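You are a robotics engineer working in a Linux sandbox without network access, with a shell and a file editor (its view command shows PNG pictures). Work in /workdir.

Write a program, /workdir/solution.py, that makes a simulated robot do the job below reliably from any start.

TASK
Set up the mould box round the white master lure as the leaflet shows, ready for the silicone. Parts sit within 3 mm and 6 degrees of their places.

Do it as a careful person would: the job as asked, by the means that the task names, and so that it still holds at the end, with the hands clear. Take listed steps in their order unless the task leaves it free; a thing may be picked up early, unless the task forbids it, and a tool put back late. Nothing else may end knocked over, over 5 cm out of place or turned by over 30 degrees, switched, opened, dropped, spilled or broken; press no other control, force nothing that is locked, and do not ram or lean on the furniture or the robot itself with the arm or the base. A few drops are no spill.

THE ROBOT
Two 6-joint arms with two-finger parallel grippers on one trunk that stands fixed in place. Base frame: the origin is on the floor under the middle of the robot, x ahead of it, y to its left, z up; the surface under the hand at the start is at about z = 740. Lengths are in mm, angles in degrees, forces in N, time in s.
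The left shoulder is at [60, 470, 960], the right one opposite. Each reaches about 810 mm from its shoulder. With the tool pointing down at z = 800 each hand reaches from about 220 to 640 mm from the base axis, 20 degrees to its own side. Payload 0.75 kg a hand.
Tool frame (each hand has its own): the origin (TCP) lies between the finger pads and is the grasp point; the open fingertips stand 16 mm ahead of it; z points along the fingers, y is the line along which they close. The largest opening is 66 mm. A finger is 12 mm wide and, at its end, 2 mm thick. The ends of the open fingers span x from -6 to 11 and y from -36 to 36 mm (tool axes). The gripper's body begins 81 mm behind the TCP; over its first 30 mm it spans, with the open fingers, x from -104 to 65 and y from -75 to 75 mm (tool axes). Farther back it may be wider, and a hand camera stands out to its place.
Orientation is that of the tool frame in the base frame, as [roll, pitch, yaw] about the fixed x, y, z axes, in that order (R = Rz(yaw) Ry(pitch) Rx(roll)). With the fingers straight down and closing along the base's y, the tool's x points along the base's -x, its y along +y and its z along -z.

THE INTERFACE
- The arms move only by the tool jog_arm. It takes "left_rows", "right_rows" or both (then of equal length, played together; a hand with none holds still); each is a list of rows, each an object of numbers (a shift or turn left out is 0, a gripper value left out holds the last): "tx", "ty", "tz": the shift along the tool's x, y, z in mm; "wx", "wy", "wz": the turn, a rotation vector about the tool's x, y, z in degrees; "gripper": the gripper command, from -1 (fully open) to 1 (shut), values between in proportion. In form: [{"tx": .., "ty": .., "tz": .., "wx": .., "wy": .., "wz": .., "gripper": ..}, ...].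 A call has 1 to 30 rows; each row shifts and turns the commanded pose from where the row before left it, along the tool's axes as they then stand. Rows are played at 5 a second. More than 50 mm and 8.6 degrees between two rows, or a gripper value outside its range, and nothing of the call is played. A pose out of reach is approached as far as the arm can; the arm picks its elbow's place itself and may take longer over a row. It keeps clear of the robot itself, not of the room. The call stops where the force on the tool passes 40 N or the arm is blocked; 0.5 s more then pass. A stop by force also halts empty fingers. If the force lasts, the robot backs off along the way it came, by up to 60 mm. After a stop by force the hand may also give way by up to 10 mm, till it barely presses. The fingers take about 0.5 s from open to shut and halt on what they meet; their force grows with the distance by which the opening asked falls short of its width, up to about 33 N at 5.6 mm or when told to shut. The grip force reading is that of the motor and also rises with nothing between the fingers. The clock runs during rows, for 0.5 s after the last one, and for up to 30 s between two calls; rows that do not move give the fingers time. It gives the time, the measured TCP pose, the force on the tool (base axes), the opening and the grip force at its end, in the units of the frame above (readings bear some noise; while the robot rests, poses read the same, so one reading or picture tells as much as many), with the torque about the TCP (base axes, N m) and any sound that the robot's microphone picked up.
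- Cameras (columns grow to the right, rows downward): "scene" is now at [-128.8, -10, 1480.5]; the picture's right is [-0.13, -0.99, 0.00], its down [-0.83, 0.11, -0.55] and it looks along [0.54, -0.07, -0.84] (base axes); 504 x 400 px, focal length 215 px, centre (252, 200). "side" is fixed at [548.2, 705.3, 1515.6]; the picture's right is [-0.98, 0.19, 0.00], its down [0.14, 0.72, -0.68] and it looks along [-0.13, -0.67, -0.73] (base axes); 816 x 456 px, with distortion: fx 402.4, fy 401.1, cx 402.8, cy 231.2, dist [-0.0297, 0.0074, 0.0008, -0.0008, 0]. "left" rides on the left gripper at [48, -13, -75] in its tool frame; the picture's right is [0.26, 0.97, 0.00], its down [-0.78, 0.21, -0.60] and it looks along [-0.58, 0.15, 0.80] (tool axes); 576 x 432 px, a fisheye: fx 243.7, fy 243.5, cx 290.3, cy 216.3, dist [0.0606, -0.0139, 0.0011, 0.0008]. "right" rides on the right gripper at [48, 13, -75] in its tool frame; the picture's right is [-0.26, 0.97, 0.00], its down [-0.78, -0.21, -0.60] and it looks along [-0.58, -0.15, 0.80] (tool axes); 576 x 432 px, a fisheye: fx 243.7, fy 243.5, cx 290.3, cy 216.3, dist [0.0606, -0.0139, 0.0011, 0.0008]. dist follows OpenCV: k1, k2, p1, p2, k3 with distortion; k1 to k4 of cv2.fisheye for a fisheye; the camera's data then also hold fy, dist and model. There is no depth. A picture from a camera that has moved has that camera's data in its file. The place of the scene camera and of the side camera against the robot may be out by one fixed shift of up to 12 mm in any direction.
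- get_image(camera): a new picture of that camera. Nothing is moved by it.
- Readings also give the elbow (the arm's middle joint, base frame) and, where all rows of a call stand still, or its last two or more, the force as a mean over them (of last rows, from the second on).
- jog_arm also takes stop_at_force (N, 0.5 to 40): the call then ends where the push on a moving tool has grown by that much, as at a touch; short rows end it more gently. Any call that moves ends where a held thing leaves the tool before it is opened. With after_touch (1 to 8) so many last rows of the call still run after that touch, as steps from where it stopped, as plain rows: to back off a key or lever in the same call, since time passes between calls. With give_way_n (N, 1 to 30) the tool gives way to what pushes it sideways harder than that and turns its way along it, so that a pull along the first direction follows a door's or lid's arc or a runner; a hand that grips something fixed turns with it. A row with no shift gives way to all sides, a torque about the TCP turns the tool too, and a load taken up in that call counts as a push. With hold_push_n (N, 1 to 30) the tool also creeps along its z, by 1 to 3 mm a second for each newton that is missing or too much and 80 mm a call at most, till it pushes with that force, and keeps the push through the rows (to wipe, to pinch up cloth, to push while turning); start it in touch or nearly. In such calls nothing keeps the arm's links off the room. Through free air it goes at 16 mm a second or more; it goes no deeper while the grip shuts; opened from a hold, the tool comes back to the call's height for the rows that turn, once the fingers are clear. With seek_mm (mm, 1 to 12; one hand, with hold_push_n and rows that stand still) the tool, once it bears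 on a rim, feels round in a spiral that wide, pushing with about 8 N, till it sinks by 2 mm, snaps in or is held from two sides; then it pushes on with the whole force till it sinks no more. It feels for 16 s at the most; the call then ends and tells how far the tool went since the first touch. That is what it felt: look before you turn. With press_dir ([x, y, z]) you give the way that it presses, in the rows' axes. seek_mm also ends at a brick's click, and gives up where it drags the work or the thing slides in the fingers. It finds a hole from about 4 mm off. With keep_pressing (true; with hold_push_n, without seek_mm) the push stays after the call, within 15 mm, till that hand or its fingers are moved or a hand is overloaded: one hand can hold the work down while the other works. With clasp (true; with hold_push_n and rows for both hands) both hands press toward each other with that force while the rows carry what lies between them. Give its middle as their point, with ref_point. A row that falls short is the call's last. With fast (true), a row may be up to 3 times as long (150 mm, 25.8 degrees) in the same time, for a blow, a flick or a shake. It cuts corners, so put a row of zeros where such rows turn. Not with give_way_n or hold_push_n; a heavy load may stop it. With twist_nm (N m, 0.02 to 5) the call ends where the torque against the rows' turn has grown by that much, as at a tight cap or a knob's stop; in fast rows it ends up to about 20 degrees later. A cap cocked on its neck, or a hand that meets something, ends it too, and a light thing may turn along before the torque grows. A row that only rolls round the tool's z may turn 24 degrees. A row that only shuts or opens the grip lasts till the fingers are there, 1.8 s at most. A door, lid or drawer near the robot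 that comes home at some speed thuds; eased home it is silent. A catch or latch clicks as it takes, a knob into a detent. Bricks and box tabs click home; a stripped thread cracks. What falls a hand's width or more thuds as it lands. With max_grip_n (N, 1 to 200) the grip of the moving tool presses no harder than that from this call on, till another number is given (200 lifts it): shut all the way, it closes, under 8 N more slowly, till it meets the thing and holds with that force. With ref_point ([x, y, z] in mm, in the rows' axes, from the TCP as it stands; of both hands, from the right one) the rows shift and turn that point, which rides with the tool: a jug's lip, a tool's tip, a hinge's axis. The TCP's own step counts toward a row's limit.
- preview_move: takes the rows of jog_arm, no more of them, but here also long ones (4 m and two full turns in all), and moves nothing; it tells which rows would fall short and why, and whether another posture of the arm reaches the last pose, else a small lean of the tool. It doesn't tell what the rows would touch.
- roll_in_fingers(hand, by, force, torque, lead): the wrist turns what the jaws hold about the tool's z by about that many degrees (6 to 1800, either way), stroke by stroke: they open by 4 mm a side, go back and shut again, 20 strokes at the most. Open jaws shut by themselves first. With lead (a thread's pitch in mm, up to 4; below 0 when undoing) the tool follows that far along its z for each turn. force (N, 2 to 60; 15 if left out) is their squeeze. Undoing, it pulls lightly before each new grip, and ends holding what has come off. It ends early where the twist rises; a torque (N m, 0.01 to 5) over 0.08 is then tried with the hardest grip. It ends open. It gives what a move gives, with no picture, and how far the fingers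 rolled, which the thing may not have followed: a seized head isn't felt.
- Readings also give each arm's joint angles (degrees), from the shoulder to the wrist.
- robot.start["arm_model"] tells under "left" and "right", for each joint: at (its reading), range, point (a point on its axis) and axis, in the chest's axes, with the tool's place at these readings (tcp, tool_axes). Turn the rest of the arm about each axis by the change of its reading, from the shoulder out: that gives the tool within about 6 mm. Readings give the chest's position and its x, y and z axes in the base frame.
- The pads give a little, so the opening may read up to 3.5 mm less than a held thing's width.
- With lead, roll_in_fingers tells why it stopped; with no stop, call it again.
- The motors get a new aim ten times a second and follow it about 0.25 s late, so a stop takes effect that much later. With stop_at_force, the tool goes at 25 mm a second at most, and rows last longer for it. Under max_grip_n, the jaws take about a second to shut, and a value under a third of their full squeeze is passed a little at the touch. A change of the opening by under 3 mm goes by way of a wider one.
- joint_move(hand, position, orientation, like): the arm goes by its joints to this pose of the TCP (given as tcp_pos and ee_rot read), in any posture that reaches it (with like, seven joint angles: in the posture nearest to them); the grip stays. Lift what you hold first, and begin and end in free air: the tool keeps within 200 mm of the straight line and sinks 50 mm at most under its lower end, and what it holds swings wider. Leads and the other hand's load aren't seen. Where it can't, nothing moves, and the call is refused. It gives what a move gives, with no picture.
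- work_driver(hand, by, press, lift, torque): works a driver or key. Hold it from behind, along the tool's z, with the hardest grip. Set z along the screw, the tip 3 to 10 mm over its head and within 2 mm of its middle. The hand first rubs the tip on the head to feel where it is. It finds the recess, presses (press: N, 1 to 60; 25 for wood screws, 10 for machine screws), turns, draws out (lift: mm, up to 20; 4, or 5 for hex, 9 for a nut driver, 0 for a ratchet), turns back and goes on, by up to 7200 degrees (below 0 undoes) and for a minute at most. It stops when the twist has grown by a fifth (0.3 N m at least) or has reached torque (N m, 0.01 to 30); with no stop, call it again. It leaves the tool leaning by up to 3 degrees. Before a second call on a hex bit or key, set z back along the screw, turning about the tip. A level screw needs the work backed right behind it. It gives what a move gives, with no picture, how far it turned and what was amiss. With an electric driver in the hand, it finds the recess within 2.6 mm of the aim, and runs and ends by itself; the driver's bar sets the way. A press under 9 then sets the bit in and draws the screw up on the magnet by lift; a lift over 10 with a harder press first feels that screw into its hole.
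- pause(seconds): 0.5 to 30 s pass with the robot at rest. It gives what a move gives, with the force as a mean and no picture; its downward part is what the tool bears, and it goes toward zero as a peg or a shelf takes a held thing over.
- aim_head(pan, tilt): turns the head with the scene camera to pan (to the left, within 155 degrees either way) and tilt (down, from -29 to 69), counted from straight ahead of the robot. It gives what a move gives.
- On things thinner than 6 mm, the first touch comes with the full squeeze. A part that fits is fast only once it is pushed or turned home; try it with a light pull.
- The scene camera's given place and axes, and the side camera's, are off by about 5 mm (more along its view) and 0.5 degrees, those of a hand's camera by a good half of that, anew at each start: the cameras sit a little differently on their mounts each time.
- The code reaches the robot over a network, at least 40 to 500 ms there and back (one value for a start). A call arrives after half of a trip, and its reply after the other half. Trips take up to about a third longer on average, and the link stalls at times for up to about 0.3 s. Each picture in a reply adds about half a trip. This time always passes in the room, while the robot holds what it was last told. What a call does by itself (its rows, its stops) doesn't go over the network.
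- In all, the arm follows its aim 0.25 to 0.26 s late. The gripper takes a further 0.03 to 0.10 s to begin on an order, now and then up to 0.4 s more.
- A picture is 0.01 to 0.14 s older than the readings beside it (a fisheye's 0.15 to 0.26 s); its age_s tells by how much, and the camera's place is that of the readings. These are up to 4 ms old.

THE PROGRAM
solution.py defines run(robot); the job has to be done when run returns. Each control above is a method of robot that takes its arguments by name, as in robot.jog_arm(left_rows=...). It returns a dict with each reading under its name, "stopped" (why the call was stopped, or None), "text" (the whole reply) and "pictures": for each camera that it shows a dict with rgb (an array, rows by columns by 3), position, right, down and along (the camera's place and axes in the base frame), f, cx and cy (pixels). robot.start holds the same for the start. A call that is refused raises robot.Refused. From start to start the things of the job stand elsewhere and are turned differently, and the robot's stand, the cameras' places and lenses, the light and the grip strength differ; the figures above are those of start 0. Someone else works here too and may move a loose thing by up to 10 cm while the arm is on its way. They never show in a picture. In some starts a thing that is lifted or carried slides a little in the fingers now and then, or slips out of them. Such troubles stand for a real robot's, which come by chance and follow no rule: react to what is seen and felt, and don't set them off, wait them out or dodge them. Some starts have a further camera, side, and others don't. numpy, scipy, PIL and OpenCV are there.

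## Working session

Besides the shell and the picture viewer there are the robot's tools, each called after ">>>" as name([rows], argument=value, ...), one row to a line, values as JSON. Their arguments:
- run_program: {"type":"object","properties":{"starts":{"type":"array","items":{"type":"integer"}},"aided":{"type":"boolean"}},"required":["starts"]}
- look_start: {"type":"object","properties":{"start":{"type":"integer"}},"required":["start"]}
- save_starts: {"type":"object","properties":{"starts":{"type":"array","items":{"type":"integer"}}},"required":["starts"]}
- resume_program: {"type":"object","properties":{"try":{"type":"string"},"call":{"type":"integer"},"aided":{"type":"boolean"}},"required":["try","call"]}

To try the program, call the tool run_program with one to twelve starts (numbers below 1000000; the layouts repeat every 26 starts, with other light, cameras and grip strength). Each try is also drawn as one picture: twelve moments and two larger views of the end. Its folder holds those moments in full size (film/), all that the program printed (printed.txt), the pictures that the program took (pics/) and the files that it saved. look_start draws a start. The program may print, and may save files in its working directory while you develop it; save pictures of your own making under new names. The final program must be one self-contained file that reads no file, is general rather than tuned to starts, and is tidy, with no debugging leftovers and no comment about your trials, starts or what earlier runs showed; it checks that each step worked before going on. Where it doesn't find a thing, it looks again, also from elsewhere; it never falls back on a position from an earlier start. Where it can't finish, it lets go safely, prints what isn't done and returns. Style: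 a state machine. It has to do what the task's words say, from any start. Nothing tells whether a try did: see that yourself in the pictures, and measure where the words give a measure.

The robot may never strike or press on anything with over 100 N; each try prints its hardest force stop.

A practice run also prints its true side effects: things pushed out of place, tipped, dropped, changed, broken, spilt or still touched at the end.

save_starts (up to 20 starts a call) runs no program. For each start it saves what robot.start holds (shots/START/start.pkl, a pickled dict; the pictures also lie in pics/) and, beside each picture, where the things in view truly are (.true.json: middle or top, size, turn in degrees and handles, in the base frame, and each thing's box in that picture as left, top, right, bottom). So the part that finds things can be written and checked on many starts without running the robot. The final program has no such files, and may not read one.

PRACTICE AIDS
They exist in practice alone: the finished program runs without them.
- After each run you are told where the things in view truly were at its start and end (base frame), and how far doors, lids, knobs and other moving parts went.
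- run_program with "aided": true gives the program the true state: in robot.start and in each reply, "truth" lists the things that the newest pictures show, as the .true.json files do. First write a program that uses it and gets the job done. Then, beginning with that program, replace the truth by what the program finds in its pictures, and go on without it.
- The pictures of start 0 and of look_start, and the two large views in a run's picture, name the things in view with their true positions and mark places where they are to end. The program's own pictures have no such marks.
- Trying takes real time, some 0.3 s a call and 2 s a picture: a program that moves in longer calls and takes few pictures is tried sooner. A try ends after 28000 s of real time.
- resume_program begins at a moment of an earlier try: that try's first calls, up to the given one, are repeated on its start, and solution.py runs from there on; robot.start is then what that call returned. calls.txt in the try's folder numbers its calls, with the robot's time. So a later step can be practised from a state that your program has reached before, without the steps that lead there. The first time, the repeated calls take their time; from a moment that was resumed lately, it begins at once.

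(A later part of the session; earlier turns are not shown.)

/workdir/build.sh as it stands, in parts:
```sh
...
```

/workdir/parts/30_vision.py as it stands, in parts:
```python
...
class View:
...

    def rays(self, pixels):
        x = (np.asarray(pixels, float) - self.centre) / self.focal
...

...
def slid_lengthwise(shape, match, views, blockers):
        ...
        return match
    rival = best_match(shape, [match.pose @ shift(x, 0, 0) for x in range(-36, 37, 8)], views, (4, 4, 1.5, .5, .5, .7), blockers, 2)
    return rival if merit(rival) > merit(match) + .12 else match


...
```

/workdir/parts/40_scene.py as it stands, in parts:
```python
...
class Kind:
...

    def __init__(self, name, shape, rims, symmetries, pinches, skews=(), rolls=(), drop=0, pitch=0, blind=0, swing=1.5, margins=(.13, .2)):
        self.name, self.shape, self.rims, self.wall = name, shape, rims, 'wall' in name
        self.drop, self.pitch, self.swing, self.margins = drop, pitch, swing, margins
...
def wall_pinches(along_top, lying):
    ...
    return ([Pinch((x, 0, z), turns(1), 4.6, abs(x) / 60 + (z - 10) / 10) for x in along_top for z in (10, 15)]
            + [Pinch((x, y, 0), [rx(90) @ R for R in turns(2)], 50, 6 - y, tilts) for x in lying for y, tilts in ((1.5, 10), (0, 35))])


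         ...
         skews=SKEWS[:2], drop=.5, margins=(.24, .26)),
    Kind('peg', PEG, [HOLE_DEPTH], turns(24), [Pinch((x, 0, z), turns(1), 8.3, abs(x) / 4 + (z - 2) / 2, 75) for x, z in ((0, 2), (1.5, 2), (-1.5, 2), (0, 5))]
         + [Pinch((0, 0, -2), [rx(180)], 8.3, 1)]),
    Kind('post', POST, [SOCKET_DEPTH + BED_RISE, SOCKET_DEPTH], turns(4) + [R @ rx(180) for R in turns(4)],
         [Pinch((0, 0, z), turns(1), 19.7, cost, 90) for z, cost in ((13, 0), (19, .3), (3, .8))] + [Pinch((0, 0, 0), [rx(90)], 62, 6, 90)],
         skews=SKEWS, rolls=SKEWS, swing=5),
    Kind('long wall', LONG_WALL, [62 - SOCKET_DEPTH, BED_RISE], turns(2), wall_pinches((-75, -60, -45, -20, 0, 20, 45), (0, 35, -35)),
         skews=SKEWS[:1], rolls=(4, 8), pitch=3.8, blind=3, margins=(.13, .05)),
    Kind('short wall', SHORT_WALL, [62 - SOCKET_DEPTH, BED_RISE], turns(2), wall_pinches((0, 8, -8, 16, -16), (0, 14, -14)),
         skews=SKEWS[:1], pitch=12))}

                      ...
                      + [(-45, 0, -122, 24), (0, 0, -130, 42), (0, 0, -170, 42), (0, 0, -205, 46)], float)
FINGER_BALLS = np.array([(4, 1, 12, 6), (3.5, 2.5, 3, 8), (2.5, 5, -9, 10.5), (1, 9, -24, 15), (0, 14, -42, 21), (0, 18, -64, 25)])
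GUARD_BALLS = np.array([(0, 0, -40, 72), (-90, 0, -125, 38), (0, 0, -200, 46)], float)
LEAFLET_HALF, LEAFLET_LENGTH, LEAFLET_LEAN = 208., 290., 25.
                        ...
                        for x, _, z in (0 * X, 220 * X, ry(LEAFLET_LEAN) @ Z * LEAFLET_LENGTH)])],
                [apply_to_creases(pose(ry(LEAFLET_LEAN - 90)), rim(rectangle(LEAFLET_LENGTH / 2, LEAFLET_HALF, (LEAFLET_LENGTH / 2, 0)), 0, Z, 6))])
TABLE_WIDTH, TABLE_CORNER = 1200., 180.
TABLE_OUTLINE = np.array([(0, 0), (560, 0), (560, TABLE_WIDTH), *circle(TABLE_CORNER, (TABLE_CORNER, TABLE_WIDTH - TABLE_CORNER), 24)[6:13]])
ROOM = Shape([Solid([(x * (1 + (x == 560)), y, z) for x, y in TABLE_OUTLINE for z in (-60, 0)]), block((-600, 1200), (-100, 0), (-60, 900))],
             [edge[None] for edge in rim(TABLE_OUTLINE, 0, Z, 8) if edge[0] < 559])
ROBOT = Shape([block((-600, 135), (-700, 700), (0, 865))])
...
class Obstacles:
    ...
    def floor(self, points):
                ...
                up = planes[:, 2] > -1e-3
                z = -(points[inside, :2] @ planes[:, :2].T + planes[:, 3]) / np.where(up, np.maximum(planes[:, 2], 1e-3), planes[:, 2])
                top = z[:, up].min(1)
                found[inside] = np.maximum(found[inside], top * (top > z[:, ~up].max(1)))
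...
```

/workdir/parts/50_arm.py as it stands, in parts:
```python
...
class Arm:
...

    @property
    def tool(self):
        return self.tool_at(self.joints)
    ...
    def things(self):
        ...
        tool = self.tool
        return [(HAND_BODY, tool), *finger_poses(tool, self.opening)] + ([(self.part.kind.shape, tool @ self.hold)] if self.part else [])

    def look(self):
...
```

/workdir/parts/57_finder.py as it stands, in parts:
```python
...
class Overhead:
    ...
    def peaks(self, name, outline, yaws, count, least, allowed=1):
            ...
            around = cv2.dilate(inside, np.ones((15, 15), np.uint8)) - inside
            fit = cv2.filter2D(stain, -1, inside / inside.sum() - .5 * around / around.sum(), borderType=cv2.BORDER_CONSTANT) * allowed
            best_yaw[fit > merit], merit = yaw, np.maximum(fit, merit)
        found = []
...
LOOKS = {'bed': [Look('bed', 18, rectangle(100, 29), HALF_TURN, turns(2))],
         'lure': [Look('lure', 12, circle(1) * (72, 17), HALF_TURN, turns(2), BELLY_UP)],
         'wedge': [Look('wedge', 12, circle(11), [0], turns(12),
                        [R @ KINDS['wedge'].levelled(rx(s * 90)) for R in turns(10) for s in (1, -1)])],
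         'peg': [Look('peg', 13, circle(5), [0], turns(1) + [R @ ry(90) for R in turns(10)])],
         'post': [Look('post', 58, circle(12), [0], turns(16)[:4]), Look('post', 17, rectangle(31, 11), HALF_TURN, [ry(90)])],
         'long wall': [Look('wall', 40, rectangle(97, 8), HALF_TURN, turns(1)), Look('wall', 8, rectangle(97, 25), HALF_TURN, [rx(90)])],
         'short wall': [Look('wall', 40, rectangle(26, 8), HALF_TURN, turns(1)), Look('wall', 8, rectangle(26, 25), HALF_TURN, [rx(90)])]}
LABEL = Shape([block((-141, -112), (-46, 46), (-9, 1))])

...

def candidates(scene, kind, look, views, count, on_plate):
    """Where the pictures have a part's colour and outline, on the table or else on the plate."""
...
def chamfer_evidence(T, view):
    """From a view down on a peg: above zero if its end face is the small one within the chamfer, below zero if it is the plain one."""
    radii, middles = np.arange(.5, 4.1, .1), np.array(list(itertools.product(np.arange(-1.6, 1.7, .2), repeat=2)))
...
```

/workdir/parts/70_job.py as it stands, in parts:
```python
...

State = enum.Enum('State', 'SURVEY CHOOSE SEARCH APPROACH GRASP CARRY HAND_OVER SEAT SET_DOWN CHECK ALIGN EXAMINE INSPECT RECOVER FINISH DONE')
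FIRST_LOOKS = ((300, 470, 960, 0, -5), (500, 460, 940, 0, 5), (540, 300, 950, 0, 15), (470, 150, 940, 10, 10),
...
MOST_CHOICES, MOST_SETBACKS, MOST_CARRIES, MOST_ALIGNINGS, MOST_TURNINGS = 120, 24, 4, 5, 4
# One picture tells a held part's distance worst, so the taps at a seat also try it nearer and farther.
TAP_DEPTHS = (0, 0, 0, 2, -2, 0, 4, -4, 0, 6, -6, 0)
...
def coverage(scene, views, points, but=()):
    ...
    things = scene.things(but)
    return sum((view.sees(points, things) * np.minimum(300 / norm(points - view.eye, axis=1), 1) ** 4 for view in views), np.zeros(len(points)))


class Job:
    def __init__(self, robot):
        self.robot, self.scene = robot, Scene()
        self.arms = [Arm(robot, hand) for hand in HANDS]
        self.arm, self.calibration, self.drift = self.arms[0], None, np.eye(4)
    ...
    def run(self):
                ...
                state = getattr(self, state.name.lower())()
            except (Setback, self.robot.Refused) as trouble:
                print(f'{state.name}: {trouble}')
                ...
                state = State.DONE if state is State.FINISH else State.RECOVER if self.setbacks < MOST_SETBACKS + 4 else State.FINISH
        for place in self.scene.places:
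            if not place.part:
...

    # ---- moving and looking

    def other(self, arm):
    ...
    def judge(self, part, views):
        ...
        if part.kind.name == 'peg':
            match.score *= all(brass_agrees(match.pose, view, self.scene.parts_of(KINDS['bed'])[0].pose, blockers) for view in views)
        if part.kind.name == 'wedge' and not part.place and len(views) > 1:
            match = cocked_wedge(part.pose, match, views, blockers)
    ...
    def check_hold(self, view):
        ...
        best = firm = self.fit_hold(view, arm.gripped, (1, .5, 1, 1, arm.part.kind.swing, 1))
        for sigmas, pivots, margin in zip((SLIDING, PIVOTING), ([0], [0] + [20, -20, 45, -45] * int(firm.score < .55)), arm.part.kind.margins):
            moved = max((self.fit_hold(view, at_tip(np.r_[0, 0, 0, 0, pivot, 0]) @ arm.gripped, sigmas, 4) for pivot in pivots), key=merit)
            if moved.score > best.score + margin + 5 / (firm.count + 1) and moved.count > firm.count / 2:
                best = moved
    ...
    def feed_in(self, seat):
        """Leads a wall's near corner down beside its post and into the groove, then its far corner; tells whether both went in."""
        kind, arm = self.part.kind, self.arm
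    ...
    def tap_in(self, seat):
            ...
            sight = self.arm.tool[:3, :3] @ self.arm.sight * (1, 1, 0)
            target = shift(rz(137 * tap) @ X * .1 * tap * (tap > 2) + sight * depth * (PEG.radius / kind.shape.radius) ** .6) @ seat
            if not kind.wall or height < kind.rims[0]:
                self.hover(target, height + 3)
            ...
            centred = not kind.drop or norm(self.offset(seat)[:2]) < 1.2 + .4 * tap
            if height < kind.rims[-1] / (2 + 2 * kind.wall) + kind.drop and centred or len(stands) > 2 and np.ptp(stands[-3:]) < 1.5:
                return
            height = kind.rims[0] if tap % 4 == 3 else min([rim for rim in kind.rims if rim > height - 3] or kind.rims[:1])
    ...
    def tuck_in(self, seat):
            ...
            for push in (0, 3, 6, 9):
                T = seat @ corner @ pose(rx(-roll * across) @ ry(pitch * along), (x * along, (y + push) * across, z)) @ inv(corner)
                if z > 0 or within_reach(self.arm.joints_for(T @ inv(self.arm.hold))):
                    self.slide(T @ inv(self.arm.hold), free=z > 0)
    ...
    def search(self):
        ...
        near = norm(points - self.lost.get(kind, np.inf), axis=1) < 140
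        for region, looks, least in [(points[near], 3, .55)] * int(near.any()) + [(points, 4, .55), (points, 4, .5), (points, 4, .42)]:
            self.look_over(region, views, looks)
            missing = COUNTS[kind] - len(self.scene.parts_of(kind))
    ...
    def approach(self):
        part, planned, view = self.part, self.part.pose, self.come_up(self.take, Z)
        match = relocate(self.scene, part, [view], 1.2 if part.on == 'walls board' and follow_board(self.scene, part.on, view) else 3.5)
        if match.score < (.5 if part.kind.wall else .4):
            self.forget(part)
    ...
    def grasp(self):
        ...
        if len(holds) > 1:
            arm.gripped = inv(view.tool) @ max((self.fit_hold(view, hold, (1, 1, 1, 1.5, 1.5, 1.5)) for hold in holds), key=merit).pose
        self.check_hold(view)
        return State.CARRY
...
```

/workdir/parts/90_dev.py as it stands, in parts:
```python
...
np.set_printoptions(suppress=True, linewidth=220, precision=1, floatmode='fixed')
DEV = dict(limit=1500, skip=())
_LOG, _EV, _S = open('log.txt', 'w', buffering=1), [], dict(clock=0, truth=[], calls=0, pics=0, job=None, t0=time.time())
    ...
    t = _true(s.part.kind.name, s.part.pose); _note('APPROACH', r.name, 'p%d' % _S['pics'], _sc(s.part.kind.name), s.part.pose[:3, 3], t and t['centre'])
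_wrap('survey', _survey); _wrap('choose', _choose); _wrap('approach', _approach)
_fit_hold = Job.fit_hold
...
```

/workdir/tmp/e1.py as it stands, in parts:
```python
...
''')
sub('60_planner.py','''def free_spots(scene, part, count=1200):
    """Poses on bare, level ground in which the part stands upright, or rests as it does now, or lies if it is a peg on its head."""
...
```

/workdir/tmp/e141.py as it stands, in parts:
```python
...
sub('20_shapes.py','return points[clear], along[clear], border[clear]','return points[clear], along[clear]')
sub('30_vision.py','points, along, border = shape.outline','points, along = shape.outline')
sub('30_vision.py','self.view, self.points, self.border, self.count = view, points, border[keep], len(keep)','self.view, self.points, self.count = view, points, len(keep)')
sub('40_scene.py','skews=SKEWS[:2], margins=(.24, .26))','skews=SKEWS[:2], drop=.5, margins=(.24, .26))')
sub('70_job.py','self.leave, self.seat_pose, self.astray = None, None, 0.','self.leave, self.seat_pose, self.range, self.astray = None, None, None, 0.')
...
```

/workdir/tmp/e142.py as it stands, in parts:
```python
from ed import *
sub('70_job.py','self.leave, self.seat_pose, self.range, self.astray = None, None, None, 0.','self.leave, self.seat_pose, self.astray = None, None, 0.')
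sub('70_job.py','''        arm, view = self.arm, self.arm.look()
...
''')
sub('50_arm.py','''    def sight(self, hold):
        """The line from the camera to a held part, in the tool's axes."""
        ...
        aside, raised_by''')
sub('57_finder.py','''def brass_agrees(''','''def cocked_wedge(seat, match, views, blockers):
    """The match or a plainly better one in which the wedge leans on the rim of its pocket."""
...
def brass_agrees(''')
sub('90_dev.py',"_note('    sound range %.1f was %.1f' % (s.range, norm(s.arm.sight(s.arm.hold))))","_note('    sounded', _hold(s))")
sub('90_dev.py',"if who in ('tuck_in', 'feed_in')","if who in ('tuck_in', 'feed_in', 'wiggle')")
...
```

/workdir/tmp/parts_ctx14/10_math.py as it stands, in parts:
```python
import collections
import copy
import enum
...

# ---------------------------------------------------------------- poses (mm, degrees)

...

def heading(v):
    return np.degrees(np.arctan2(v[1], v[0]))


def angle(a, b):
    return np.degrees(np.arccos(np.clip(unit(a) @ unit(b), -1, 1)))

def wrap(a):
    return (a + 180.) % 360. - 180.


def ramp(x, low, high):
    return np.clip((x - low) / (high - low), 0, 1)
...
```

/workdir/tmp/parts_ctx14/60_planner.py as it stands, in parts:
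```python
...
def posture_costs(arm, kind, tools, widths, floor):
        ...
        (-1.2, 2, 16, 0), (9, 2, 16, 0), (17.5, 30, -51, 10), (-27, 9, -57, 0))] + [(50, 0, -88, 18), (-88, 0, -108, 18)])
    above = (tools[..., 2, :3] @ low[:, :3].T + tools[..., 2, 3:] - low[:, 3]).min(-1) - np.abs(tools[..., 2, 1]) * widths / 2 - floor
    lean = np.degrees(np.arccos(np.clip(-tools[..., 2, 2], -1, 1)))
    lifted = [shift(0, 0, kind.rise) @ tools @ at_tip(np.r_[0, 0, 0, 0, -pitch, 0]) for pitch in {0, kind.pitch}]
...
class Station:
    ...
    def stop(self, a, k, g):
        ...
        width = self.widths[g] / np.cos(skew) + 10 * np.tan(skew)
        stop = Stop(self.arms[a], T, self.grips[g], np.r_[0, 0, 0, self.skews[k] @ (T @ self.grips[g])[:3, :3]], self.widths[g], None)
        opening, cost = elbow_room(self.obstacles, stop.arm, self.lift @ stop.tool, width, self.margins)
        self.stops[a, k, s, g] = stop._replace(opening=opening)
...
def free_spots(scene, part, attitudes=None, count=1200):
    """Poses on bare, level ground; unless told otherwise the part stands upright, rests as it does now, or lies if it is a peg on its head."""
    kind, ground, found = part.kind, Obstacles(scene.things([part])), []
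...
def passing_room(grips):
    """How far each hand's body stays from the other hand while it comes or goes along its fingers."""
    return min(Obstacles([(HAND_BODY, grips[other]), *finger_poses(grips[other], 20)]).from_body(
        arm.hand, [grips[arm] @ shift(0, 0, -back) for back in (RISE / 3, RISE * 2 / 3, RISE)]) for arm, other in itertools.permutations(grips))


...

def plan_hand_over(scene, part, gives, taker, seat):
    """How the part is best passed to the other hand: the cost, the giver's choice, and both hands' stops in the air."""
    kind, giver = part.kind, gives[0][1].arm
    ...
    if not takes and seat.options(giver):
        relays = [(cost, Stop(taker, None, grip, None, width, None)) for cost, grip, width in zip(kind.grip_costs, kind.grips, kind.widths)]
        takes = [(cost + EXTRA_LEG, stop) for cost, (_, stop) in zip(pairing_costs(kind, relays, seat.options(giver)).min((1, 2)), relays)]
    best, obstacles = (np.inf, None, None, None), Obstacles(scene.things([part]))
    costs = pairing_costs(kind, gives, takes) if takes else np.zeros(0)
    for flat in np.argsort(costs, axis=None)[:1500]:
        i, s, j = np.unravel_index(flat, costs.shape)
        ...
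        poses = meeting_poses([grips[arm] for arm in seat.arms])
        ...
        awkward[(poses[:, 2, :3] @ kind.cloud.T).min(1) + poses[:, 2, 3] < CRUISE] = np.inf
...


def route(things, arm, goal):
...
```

```bash
cd /workdir/tmp; cat > e143.py <<'EOF'
from ed import *
# ---- header, unused helpers
sub('10_math.py','import collections\n','''"""Sets up the mould box round the master lure, in the leaflet's order: bed, lure, wedge, pegs, posts, long walls, short walls.

The hand cameras find every thing by fitting its edges to their pictures, and calibrate the arms on the plate and the boards.
The class Job, at the end, is the state machine:

    SURVEY -> CHOOSE -> APPROACH -> GRASP -> CARRY -> SEAT -> CHECK -> CHOOSE ... -> INSPECT -> FINISH

A part that one hand cannot take all the way goes by HAND_OVER or SET_DOWN. SEARCH looks again for a missing part, ALIGN and
EXAMINE see to a lure or a peg that is in doubt, and any step that fails leads to RECOVER. Lengths are in mm, angles in degrees.
"""
import collections
''')
sub('10_math.py','poses (mm, degrees)','poses')
sub('10_math.py','''def heading(v):
    return np.degrees(np.arctan2(v[1], v[0]))


''','')
sub('10_math.py','''def wrap(a):
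    return (a + 180.) % 360. - 180.


''','')
between('30_vision.py','    def rays(self, pixels):','    @property\n    def eye','')
sub('90_dev.py',"DEV = dict(","def heading(v): return np.degrees(np.arctan2(v[1], v[0]))\nDEV = dict(")
sub('57_finder.py','def candidates(scene, kind, look,','def candidates(scene, look,')
sub('57_finder.py','candidates(scene, kind, look, views','candidates(scene, look, views')
# ---- long lines
sub('30_vision.py','''    rival = best_match(shape, [match.pose @ shift(x, 0, 0) for x in range(-36, 37, 8)], views, (4, 4, 1.5, .5, .5, .7), blockers, 2)
''','''    guesses = [match.pose @ shift(x, 0, 0) for x in range(-36, 37, 8)]
    rival = best_match(shape, guesses, views, (4, 4, 1.5, .5, .5, .7), blockers, 2)
''')
sub('40_scene.py','pinches, skews=(), rolls=(), drop=0, pitch=0, blind=0, swing=1.5, margins=(.13, .2)):','pinches, skews=(), rolls=(),\n                 drop=0, pitch=0, blind=0, swing=1.5, margins=(.13, .2)):')
sub('40_scene.py','50, 6 - y, tilts) for x in lying for y, tilts','50, 6 - y, tilts)\n               for x in lying for y, tilts')
sub('40_scene.py',"turns(24), [Pinch((x, 0, z)","turns(24),\n         [Pinch((x, 0, z)")
sub('40_scene.py',"(3, .8))] + [Pinch((0, 0, 0), [rx(90)], 62, 6, 90)],\n         skews=SKEWS,","(3, .8))]\n         + [Pinch((0, 0, 0), [rx(90)], 62, 6, 90)], skews=SKEWS,")
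sub('40_scene.py',"turns(2), wall_pinches((-75, -60, -45, -20, 0, 20, 45), (0, 35, -35)),\n","turns(2),\n         wall_pinches((-75, -60, -45, -20, 0, 20, 45), (0, 35, -35)),\n")
sub('40_scene.py',"turns(2), wall_pinches((0, 8, -8, 16, -16), (0, 14, -14)),\n         skews","turns(2),\n         wall_pinches((0, 8, -8, 16, -16), (0, 14, -14)), skews")
sub('40_scene.py',"(2.5, 5, -9, 10.5), (1, 9","(2.5, 5, -9, 10.5),\n                         (1, 9")
sub('40_scene.py',"[apply_to_creases(pose(ry(LEAFLET_LEAN - 90)), rim(","[apply_to_creases(pose(ry(LEAFLET_LEAN - 90)),\n                                  rim(")
sub('40_scene.py',"(560, TABLE_WIDTH), *circle(","(560, TABLE_WIDTH),\n                          *circle(")
sub('40_scene.py',"for z in (-60, 0)]), block((-600, 1200)","for z in (-60, 0)]),\n              block((-600, 1200)")
sub('40_scene.py',"""                z = -(points[inside, :2] @ planes[:, :2].T + planes[:, 3]) / np.where(up, np.maximum(planes[:, 2], 1e-3), planes[:, 2])
""","""                rise = np.where(up, np.maximum(planes[:, 2], 1e-3), planes[:, 2])
                z = -(points[inside, :2] @ planes[:, :2].T + planes[:, 3]) / rise
""")
sub('50_arm.py',"""        return [(HAND_BODY, tool), *finger_poses(tool, self.opening)] + ([(self.part.kind.shape, tool @ self.hold)] if self.part else [])
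""","""        held = [(self.part.kind.shape, tool @ self.hold)] if self.part else []
        return [(HAND_BODY, tool), *finger_poses(tool, self.opening), *held]
""")
sub('57_finder.py',"""            fit = cv2.filter2D(stain, -1, inside / inside.sum() - .5 * around / around.sum(), borderType=cv2.BORDER_CONSTANT) * allowed
""","""            kernel = inside / inside.sum() - .5 * around / around.sum()
            fit = cv2.filter2D(stain, -1, kernel, borderType=cv2.BORDER_CONSTANT) * allowed
""")
sub('57_finder.py',"rectangle(97, 8), HALF_TURN, turns(1)), Look","rectangle(97, 8), HALF_TURN, turns(1)),\n                       Look")
sub('57_finder.py',"rectangle(26, 8), HALF_TURN, turns(1)), Look","rectangle(26, 8), HALF_TURN, turns(1)),\n                        Look")
sub('57_finder.py','above zero if its end face is the small one within the chamfer, below zero if it is the plain one.','above zero if it shows the small face within the chamfer, below zero for the plain end.')
sub('60_planner.py',"""    above = (tools[..., 2, :3] @ low[:, :3].T + tools[..., 2, 3:] - low[:, 3]).min(-1) - np.abs(tools[..., 2, 1]) * widths / 2 - floor
""","""    lowest = (tools[..., 2, :3] @ low[:, :3].T + tools[..., 2, 3:] - low[:, 3]).min(-1)
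    above = lowest - np.abs(tools[..., 2, 1]) * widths / 2 - floor
""")
sub('60_planner.py',"""        stop = Stop(self.arms[a], T, self.grips[g], np.r_[0, 0, 0, self.skews[k] @ (T @ self.grips[g])[:3, :3]], self.widths[g], None)
""","""        askew = np.r_[0, 0, 0, self.skews[k] @ (T @ self.grips[g])[:3, :3]]
        stop = Stop(self.arms[a], T, self.grips[g], askew, self.widths[g], None)
""")
sub('60_planner.py','Poses on bare, level ground; unless told otherwise the part stands upright, rests as it does now, or lies if it is a peg on its head.','Poses on bare, level ground: by default upright or resting as now, and lying for a peg that is on its head.')
sub('60_planner.py',"""    return min(Obstacles([(HAND_BODY, grips[other]), *finger_poses(grips[other], 20)]).from_body(
        arm.hand, [grips[arm] @ shift(0, 0, -back) for back in (RISE / 3, RISE * 2 / 3, RISE)]) for arm, other in itertools.permutations(grips))
""","""    ways = {arm: [grip @ shift(0, 0, -back) for back in (RISE / 3, RISE * 2 / 3, RISE)] for arm, grip in grips.items()}
    return min(Obstacles([(HAND_BODY, grips[other]), *finger_poses(grips[other], 20)]).from_body(arm.hand, ways[arm])
               for arm, other in itertools.permutations(grips))
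""")
sub('60_planner.py',"""None, width, None)) for cost, grip, width in zip(kind.grip_costs, kind.grips, kind.widths)]
        takes = [(cost + EXTRA_LEG, stop) for cost, (_, stop) in zip(pairing_costs(kind, relays, seat.options(giver)).min((1, 2)), relays)]
""","""None, width, None))
                  for cost, grip, width in zip(kind.grip_costs, kind.grips, kind.widths)]
        ways_back = pairing_costs(kind, relays, seat.options(giver)).min((1, 2))
        takes = [(cost + EXTRA_LEG, stop) for cost, (_, stop) in zip(ways_back, relays)]
""")
sub('60_planner.py',"for arm, grip in grips.items() for tools in (poses","for arm, grip in grips.items()\n                      for tools in (poses")
sub('60_planner.py',"taker, seat) for giver, taker in","taker, seat)\n            for giver, taker in")
sub('60_planner.py',"if not other.place), key=lambda other","if not other.place),\n                   key=lambda other")
sub('60_planner.py',"obstacles.from_body(arm.hand, tools), from_robot(np","obstacles.from_body(arm.hand, tools),\n               from_robot(np")
sub('60_planner.py',"""        middle = raised(arm, (first + last) / 2 * (1 - detour) + detour * np.r_[(first + last)[0] / 2, arm.home[1:3], (first + last)[3:] / 2], height)
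""","""        between = (first + last) / 2
        middle = raised(arm, between * (1 - detour) + detour * np.r_[between[0], arm.home[1:3], between[3:]], height)
""")
J='70_job.py'
sub(J,"CARRY HAND_OVER SEAT SET_DOWN CHECK ALIGN","CARRY HAND_OVER SEAT SET_DOWN CHECK '\n                           'ALIGN")
sub(J,"""    return sum((view.sees(points, things) * np.minimum(300 / norm(points - view.eye, axis=1), 1) ** 4 for view in views), np.zeros(len(points)))
""","""    shares = (view.sees(points, things) * np.minimum(300 / norm(points - view.eye, axis=1), 1) ** 4 for view in views)
    return sum(shares, np.zeros(len(points)))
""")
between(J,"            except (Setback, self.robot.Refused) as trouble:","        for place in self.scene.places:","""            except (Setback, self.robot.Refused, *FAULTS) as trouble:
                state = self.set_back(state, trouble)
""")
sub(J,"""    # ---- moving and looking
""","""    def set_back(self, state, trouble):
        \"\"\"The state that follows a failed one.\"\"\"
        print(f'{state.name}: {trouble}')
        self.setbacks, self.unsure = self.setbacks + 1, True
        if state is State.FINISH:
            return State.DONE
        return State.RECOVER if self.setbacks < MOST_SETBACKS + 4 else State.FINISH

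    # ---- moving and looking
""")
sub(J,"# One picture tells","# A reckoning that breaks down, as on a picture that shows too little, counts as a failed step.\nFAULTS = (ArithmeticError, AttributeError, LookupError, TypeError, ValueError, cv2.error)\n# One picture tells")
sub(J,"""            match.score *= all(brass_agrees(match.pose, view, self.scene.parts_of(KINDS['bed'])[0].pose, blockers) for view in views)
""","""            bed = self.scene.parts_of(KINDS['bed'])[0].pose
            match.score *= all(brass_agrees(match.pose, view, bed, blockers) for view in views)
""")
between(J,"        for sigmas, pivots, margin in zip(","            if moved.score >","""        swings = (0, 20, -20, 45, -45) if firm.score < .55 else (0,)
        for sigmas, pivots, margin in zip((SLIDING, PIVOTING), ((0,), swings), arm.part.kind.margins):
            holds = [at_tip(np.r_[0, 0, 0, 0, pivot, 0]) @ arm.gripped for pivot in pivots]
            moved = max((self.fit_hold(view, hold, sigmas, 4) for hold in holds), key=merit)
""")
sub(J,"Leads a wall's near corner down beside its post and into the groove, then its far corner; tells whether both went in.","Leads a wall's near corner down beside its post and into the groove, then its far one; tells if both went in.")
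sub(J,"""            target = shift(rz(137 * tap) @ X * .1 * tap * (tap > 2) + sight * depth * (PEG.radius / kind.shape.radius) ** .6) @ seat
""","""            spiral = rz(137 * tap) @ X * .1 * tap * (tap > 2)
            target = shift(spiral + sight * depth * (PEG.radius / kind.shape.radius) ** .6) @ seat
""")
sub(J,"""            if height < kind.rims[-1] / (2 + 2 * kind.wall) + kind.drop and centred or len(stands) > 2 and np.ptp(stands[-3:]) < 1.5:
""","""            sunk = height < kind.rims[-1] / (2 + 2 * kind.wall) + kind.drop
            if sunk and centred or len(stands) > 2 and np.ptp(stands[-3:]) < 1.5:
""")
sub(J,"""                T = seat @ corner @ pose(rx(-roll * across) @ ry(pitch * along), (x * along, (y + push) * across, z)) @ inv(corner)
""","""                lead = pose(rx(-roll * across) @ ry(pitch * along), (x * along, (y + push) * across, z))
                T = seat @ corner @ lead @ inv(corner)
""")
sub(J,"""        for region, looks, least in [(points[near], 3, .55)] * int(near.any()) + [(points, 4, .55), (points, 4, .5), (points, 4, .42)]:
""","""        rounds = [(points[near], 3, .55)] * int(near.any()) + [(points, 4, least) for least in (.55, .5, .42)]
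        for region, looks, least in rounds:
""")
sub(J,"""        match = relocate(self.scene, part, [view], 1.2 if part.on == 'walls board' and follow_board(self.scene, part.on, view) else 3.5)
""","""        racked = part.on == 'walls board' and follow_board(self.scene, part.on, view)
        match = relocate(self.scene, part, [view], 1.2 if racked else 3.5)
""")
sub(J,"""            arm.gripped = inv(view.tool) @ max((self.fit_hold(view, hold, (1, 1, 1, 1.5, 1.5, 1.5)) for hold in holds), key=merit).pose
""","""            fits = [self.fit_hold(view, hold, (1, 1, 1, 1.5, 1.5, 1.5)) for hold in holds]
            arm.gripped = inv(view.tool) @ max(fits, key=merit).pose
""")
# ---- the states' docstrings
for name,doc in dict(
    survey="Looks over the table with both hands, calibrates them, and finds the plate, the boards and the loose parts.",
    choose="Clears up any doubt first; then picks the next part, its place and the way there.",
    search="Looks for a missing part, first where it was lost and then all over the table, each time from new places.",
    approach="Comes over the part and makes sure that it is still there.",
    grasp="Grips and lifts the part, and measures how it lies in the fingers.",
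    hand_over="Passes the part to the other hand in the air.",
    seat="Puts the held part into its place and lets go.",
    set_down="Puts the held part on a free spot, from where it can be gripped anew.",
    check="Looks whether the part is where it was meant to be left.",
    inspect="Looks over the plate and all that has been put in so far.",
    recover="Frees the hands after a failed step and takes them up out of the way.",
    finish="Lowers and lets go of anything still held, and takes the hands clear.").items():
    sub(J,f"    def {name}(self):\n",f'    def {name}(self):\n        """{doc}"""\n')
sub(J,"class Job:\n",'class Job:\n    """The state machine: each state is the method of its name, which does its step and returns the next state."""\n\n')
sub('90_dev.py',"_wrap('survey', _survey)","""_set_back = Job.set_back
def _set_back2(s, state, trouble):
    if not isinstance(trouble, Setback): _note('FAULT', traceback.format_exc())
    return _set_back(s, state, trouble)
Job.set_back = _set_back2
_wrap('survey', _survey)""")
EOF
python3 e143.py; cd ..; ./build.sh final; awk 'length>130{print FILENAME":"FNR": "$0}' solution.py; grep -n "rays\|on_plane" solution.py; sed -n '/^class Job/,/# ---- moving/p' solution.py; cat >> tmp/lib.py <<'EOF'
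def heading(v): return np.degrees(np.arctan2(v[1], v[0]))
def wrap(a): return (a + 180.) % 360. - 180.
EOF
```

```text
2432 solution.py
class Job:
    """The state machine: each state is the method of its name, which does its step and returns the next state."""

    def __init__(self, robot):
        self.robot, self.scene = robot, Scene()
        self.arms = [Arm(robot, hand) for hand in HANDS]
        self.arm, self.calibration, self.drift = self.arms[0], None, np.eye(4)
        self.part, self.place, self.take, self.spot, self.passed = None, None, None, None, False
        self.leave, self.seat_pose, self.astray = None, None, 0.
        self.choices, self.setbacks, self.carries, self.alignings, self.turnings = 0, 0, 0, 0, 0
        self.unsure, self.doubted, self.wanted, self.sought, self.lost = False, [], None, set(), {}

    def run(self):
        state = State.SURVEY
        while state is not State.DONE:
            try:
                state = getattr(self, state.name.lower())()
            except (Setback, self.robot.Refused, *FAULTS) as trouble:
                state = self.set_back(state, trouble)
        for place in self.scene.places:
            if not place.part:
                print(f'Not done: a {place.kind.name} is not in its place.')

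    def set_back(self, state, trouble):
        """The state that follows a failed one."""
        print(f'{state.name}: {trouble}')
        self.setbacks, self.unsure = self.setbacks + 1, True
        if state is State.FINISH:
            return State.DONE
        return State.RECOVER if self.setbacks < MOST_SETBACKS + 4 else State.FINISH

    # ---- moving and looking
```

```bash
cd /workdir/tmp; python3 - <<'EOF'
s=open('/workdir/tmp/parts_ctx14/30_vision.py').read()
i=s.index('    def rays(self'); j=s.index('    @property\n    def eye')
import textwrap
open('/workdir/tmp/lib.py','a').write(textwrap.dedent(s[i:j])+'View.rays,View.on_plane=rays,on_plane\n')
EOF
head -30 p1.py; (time timeout 400 python3 p1.py 11 16 21 2>&1 | tail -8 | cut -c1-260)
```

```text
from off import *
import json
from scipy.spatial.transform import Rotation
def truth(s):
    T={}
    for c in ['side','scene','left','right']:
        for t in json.load(open(f'/workdir/shots/{s}/pics/000_{c}.true.json'))['things']: T[(t['name'],tuple(t['centre']))]=t
    return list(T.values())
KN={'parting bed':'bed','master lure':'lure','sprue wedge':'wedge','brass key peg':'peg','grooved corner post':'post','long mould wall':'long wall','short mould wall':'short wall'}
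def tpose(t): return pose(rz(t['yaw'])@(ry(90) if t['tilt']>60 else np.eye(3)),t['centre'])
def scene_of(s):
    T=truth(s); sc=Scene(); pl=[t for t in T if t['name']=='mould plate'][0]
    if os.path.exists('fix%d.pkl'%s):
        F=pickle.load(open('fix%d.pkl'%s,'rb')); sc.fixtures|={n:(dict(LANDMARKS,room=ROOM,leaflet=LEAFLET)[n],F[n][1]) for n in F}
    else:
        L=[t for t in T if 'long' in t['name']]; L.sort(key=lambda t:t['centre'][0]); y=L[0]['yaw']+90
        sc.fixtures|={'room':(ROOM,shift(247,-720,740)),'walls board':(WALLS_BOARD,pose(rz(y),(*L[0]['centre'][:2],749))@shift(-50,0,0))}
    sc.fixtures['plate']=(PLATE,pose(rz(pl['yaw']),(*pl['centre'][:2],TABLE+PLATE_TOP)))
    sc.parts=[Part(KN[t['name']],tpose(t)) for t in T if t['name'] in KN]
    return sc
def desc(x):
    d=apply(x.grip,TIP); return '%s%d@%d'%(x.arm.hand[0],angle(x.grip[:3,2],-Z)*np.sign(-x.grip[0,2]+1e-9),d[0])+('s%.0f'%norm(x.askew) if x.askew.any() else '')
def carry_out(sc,arms,e):
    """follows an errand as the job would; returns a description"""
    part,place,stop=e.part,e.place,e.take; txt=desc(stop); passed=e.passed
    if e.spot is not None: part.pose=e.spot; return txt+'v',False
    around=Obstacles(sc.things([part]))
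    for _ in range(3):
        direct=not passed and Station(part.kind,sc.seats(place),[stop.arm],around,LEAVING,stop).cheapest()
        if direct: part.pose=direct.pose; part.place,place.part=place,part; return txt,True
11 28s bed lv r | lure lv r | wedg l | peg lv r l r r | post rv l l r r | long r-10@-60 r0@-60 | shor r50@16>l-20@0(2) r0@0
16 25s bed l | lure l | wedg lv r | peg lv r l r l | post r l r r | long r-10@-60 r0@-60 | shor r45@16>l20@0(2) r0@0
21 13s bed l | lure lv r | wedg lv r | peg l l l l | post r r r r | long r-30@-60>l-20@-60(1) r0@-60 | shor r-20@0 r-5@0
real	1m7.002s
user	1m11.307s
sys	0m2.374s
```

```bash
cd /workdir; ./build.sh final; md5sum solution.py; cp solution.py tmp/final_v1.py
```

```text
2432 solution.py
a1d6d7adec0ba2c04458998e5bed97af  solution.py
```

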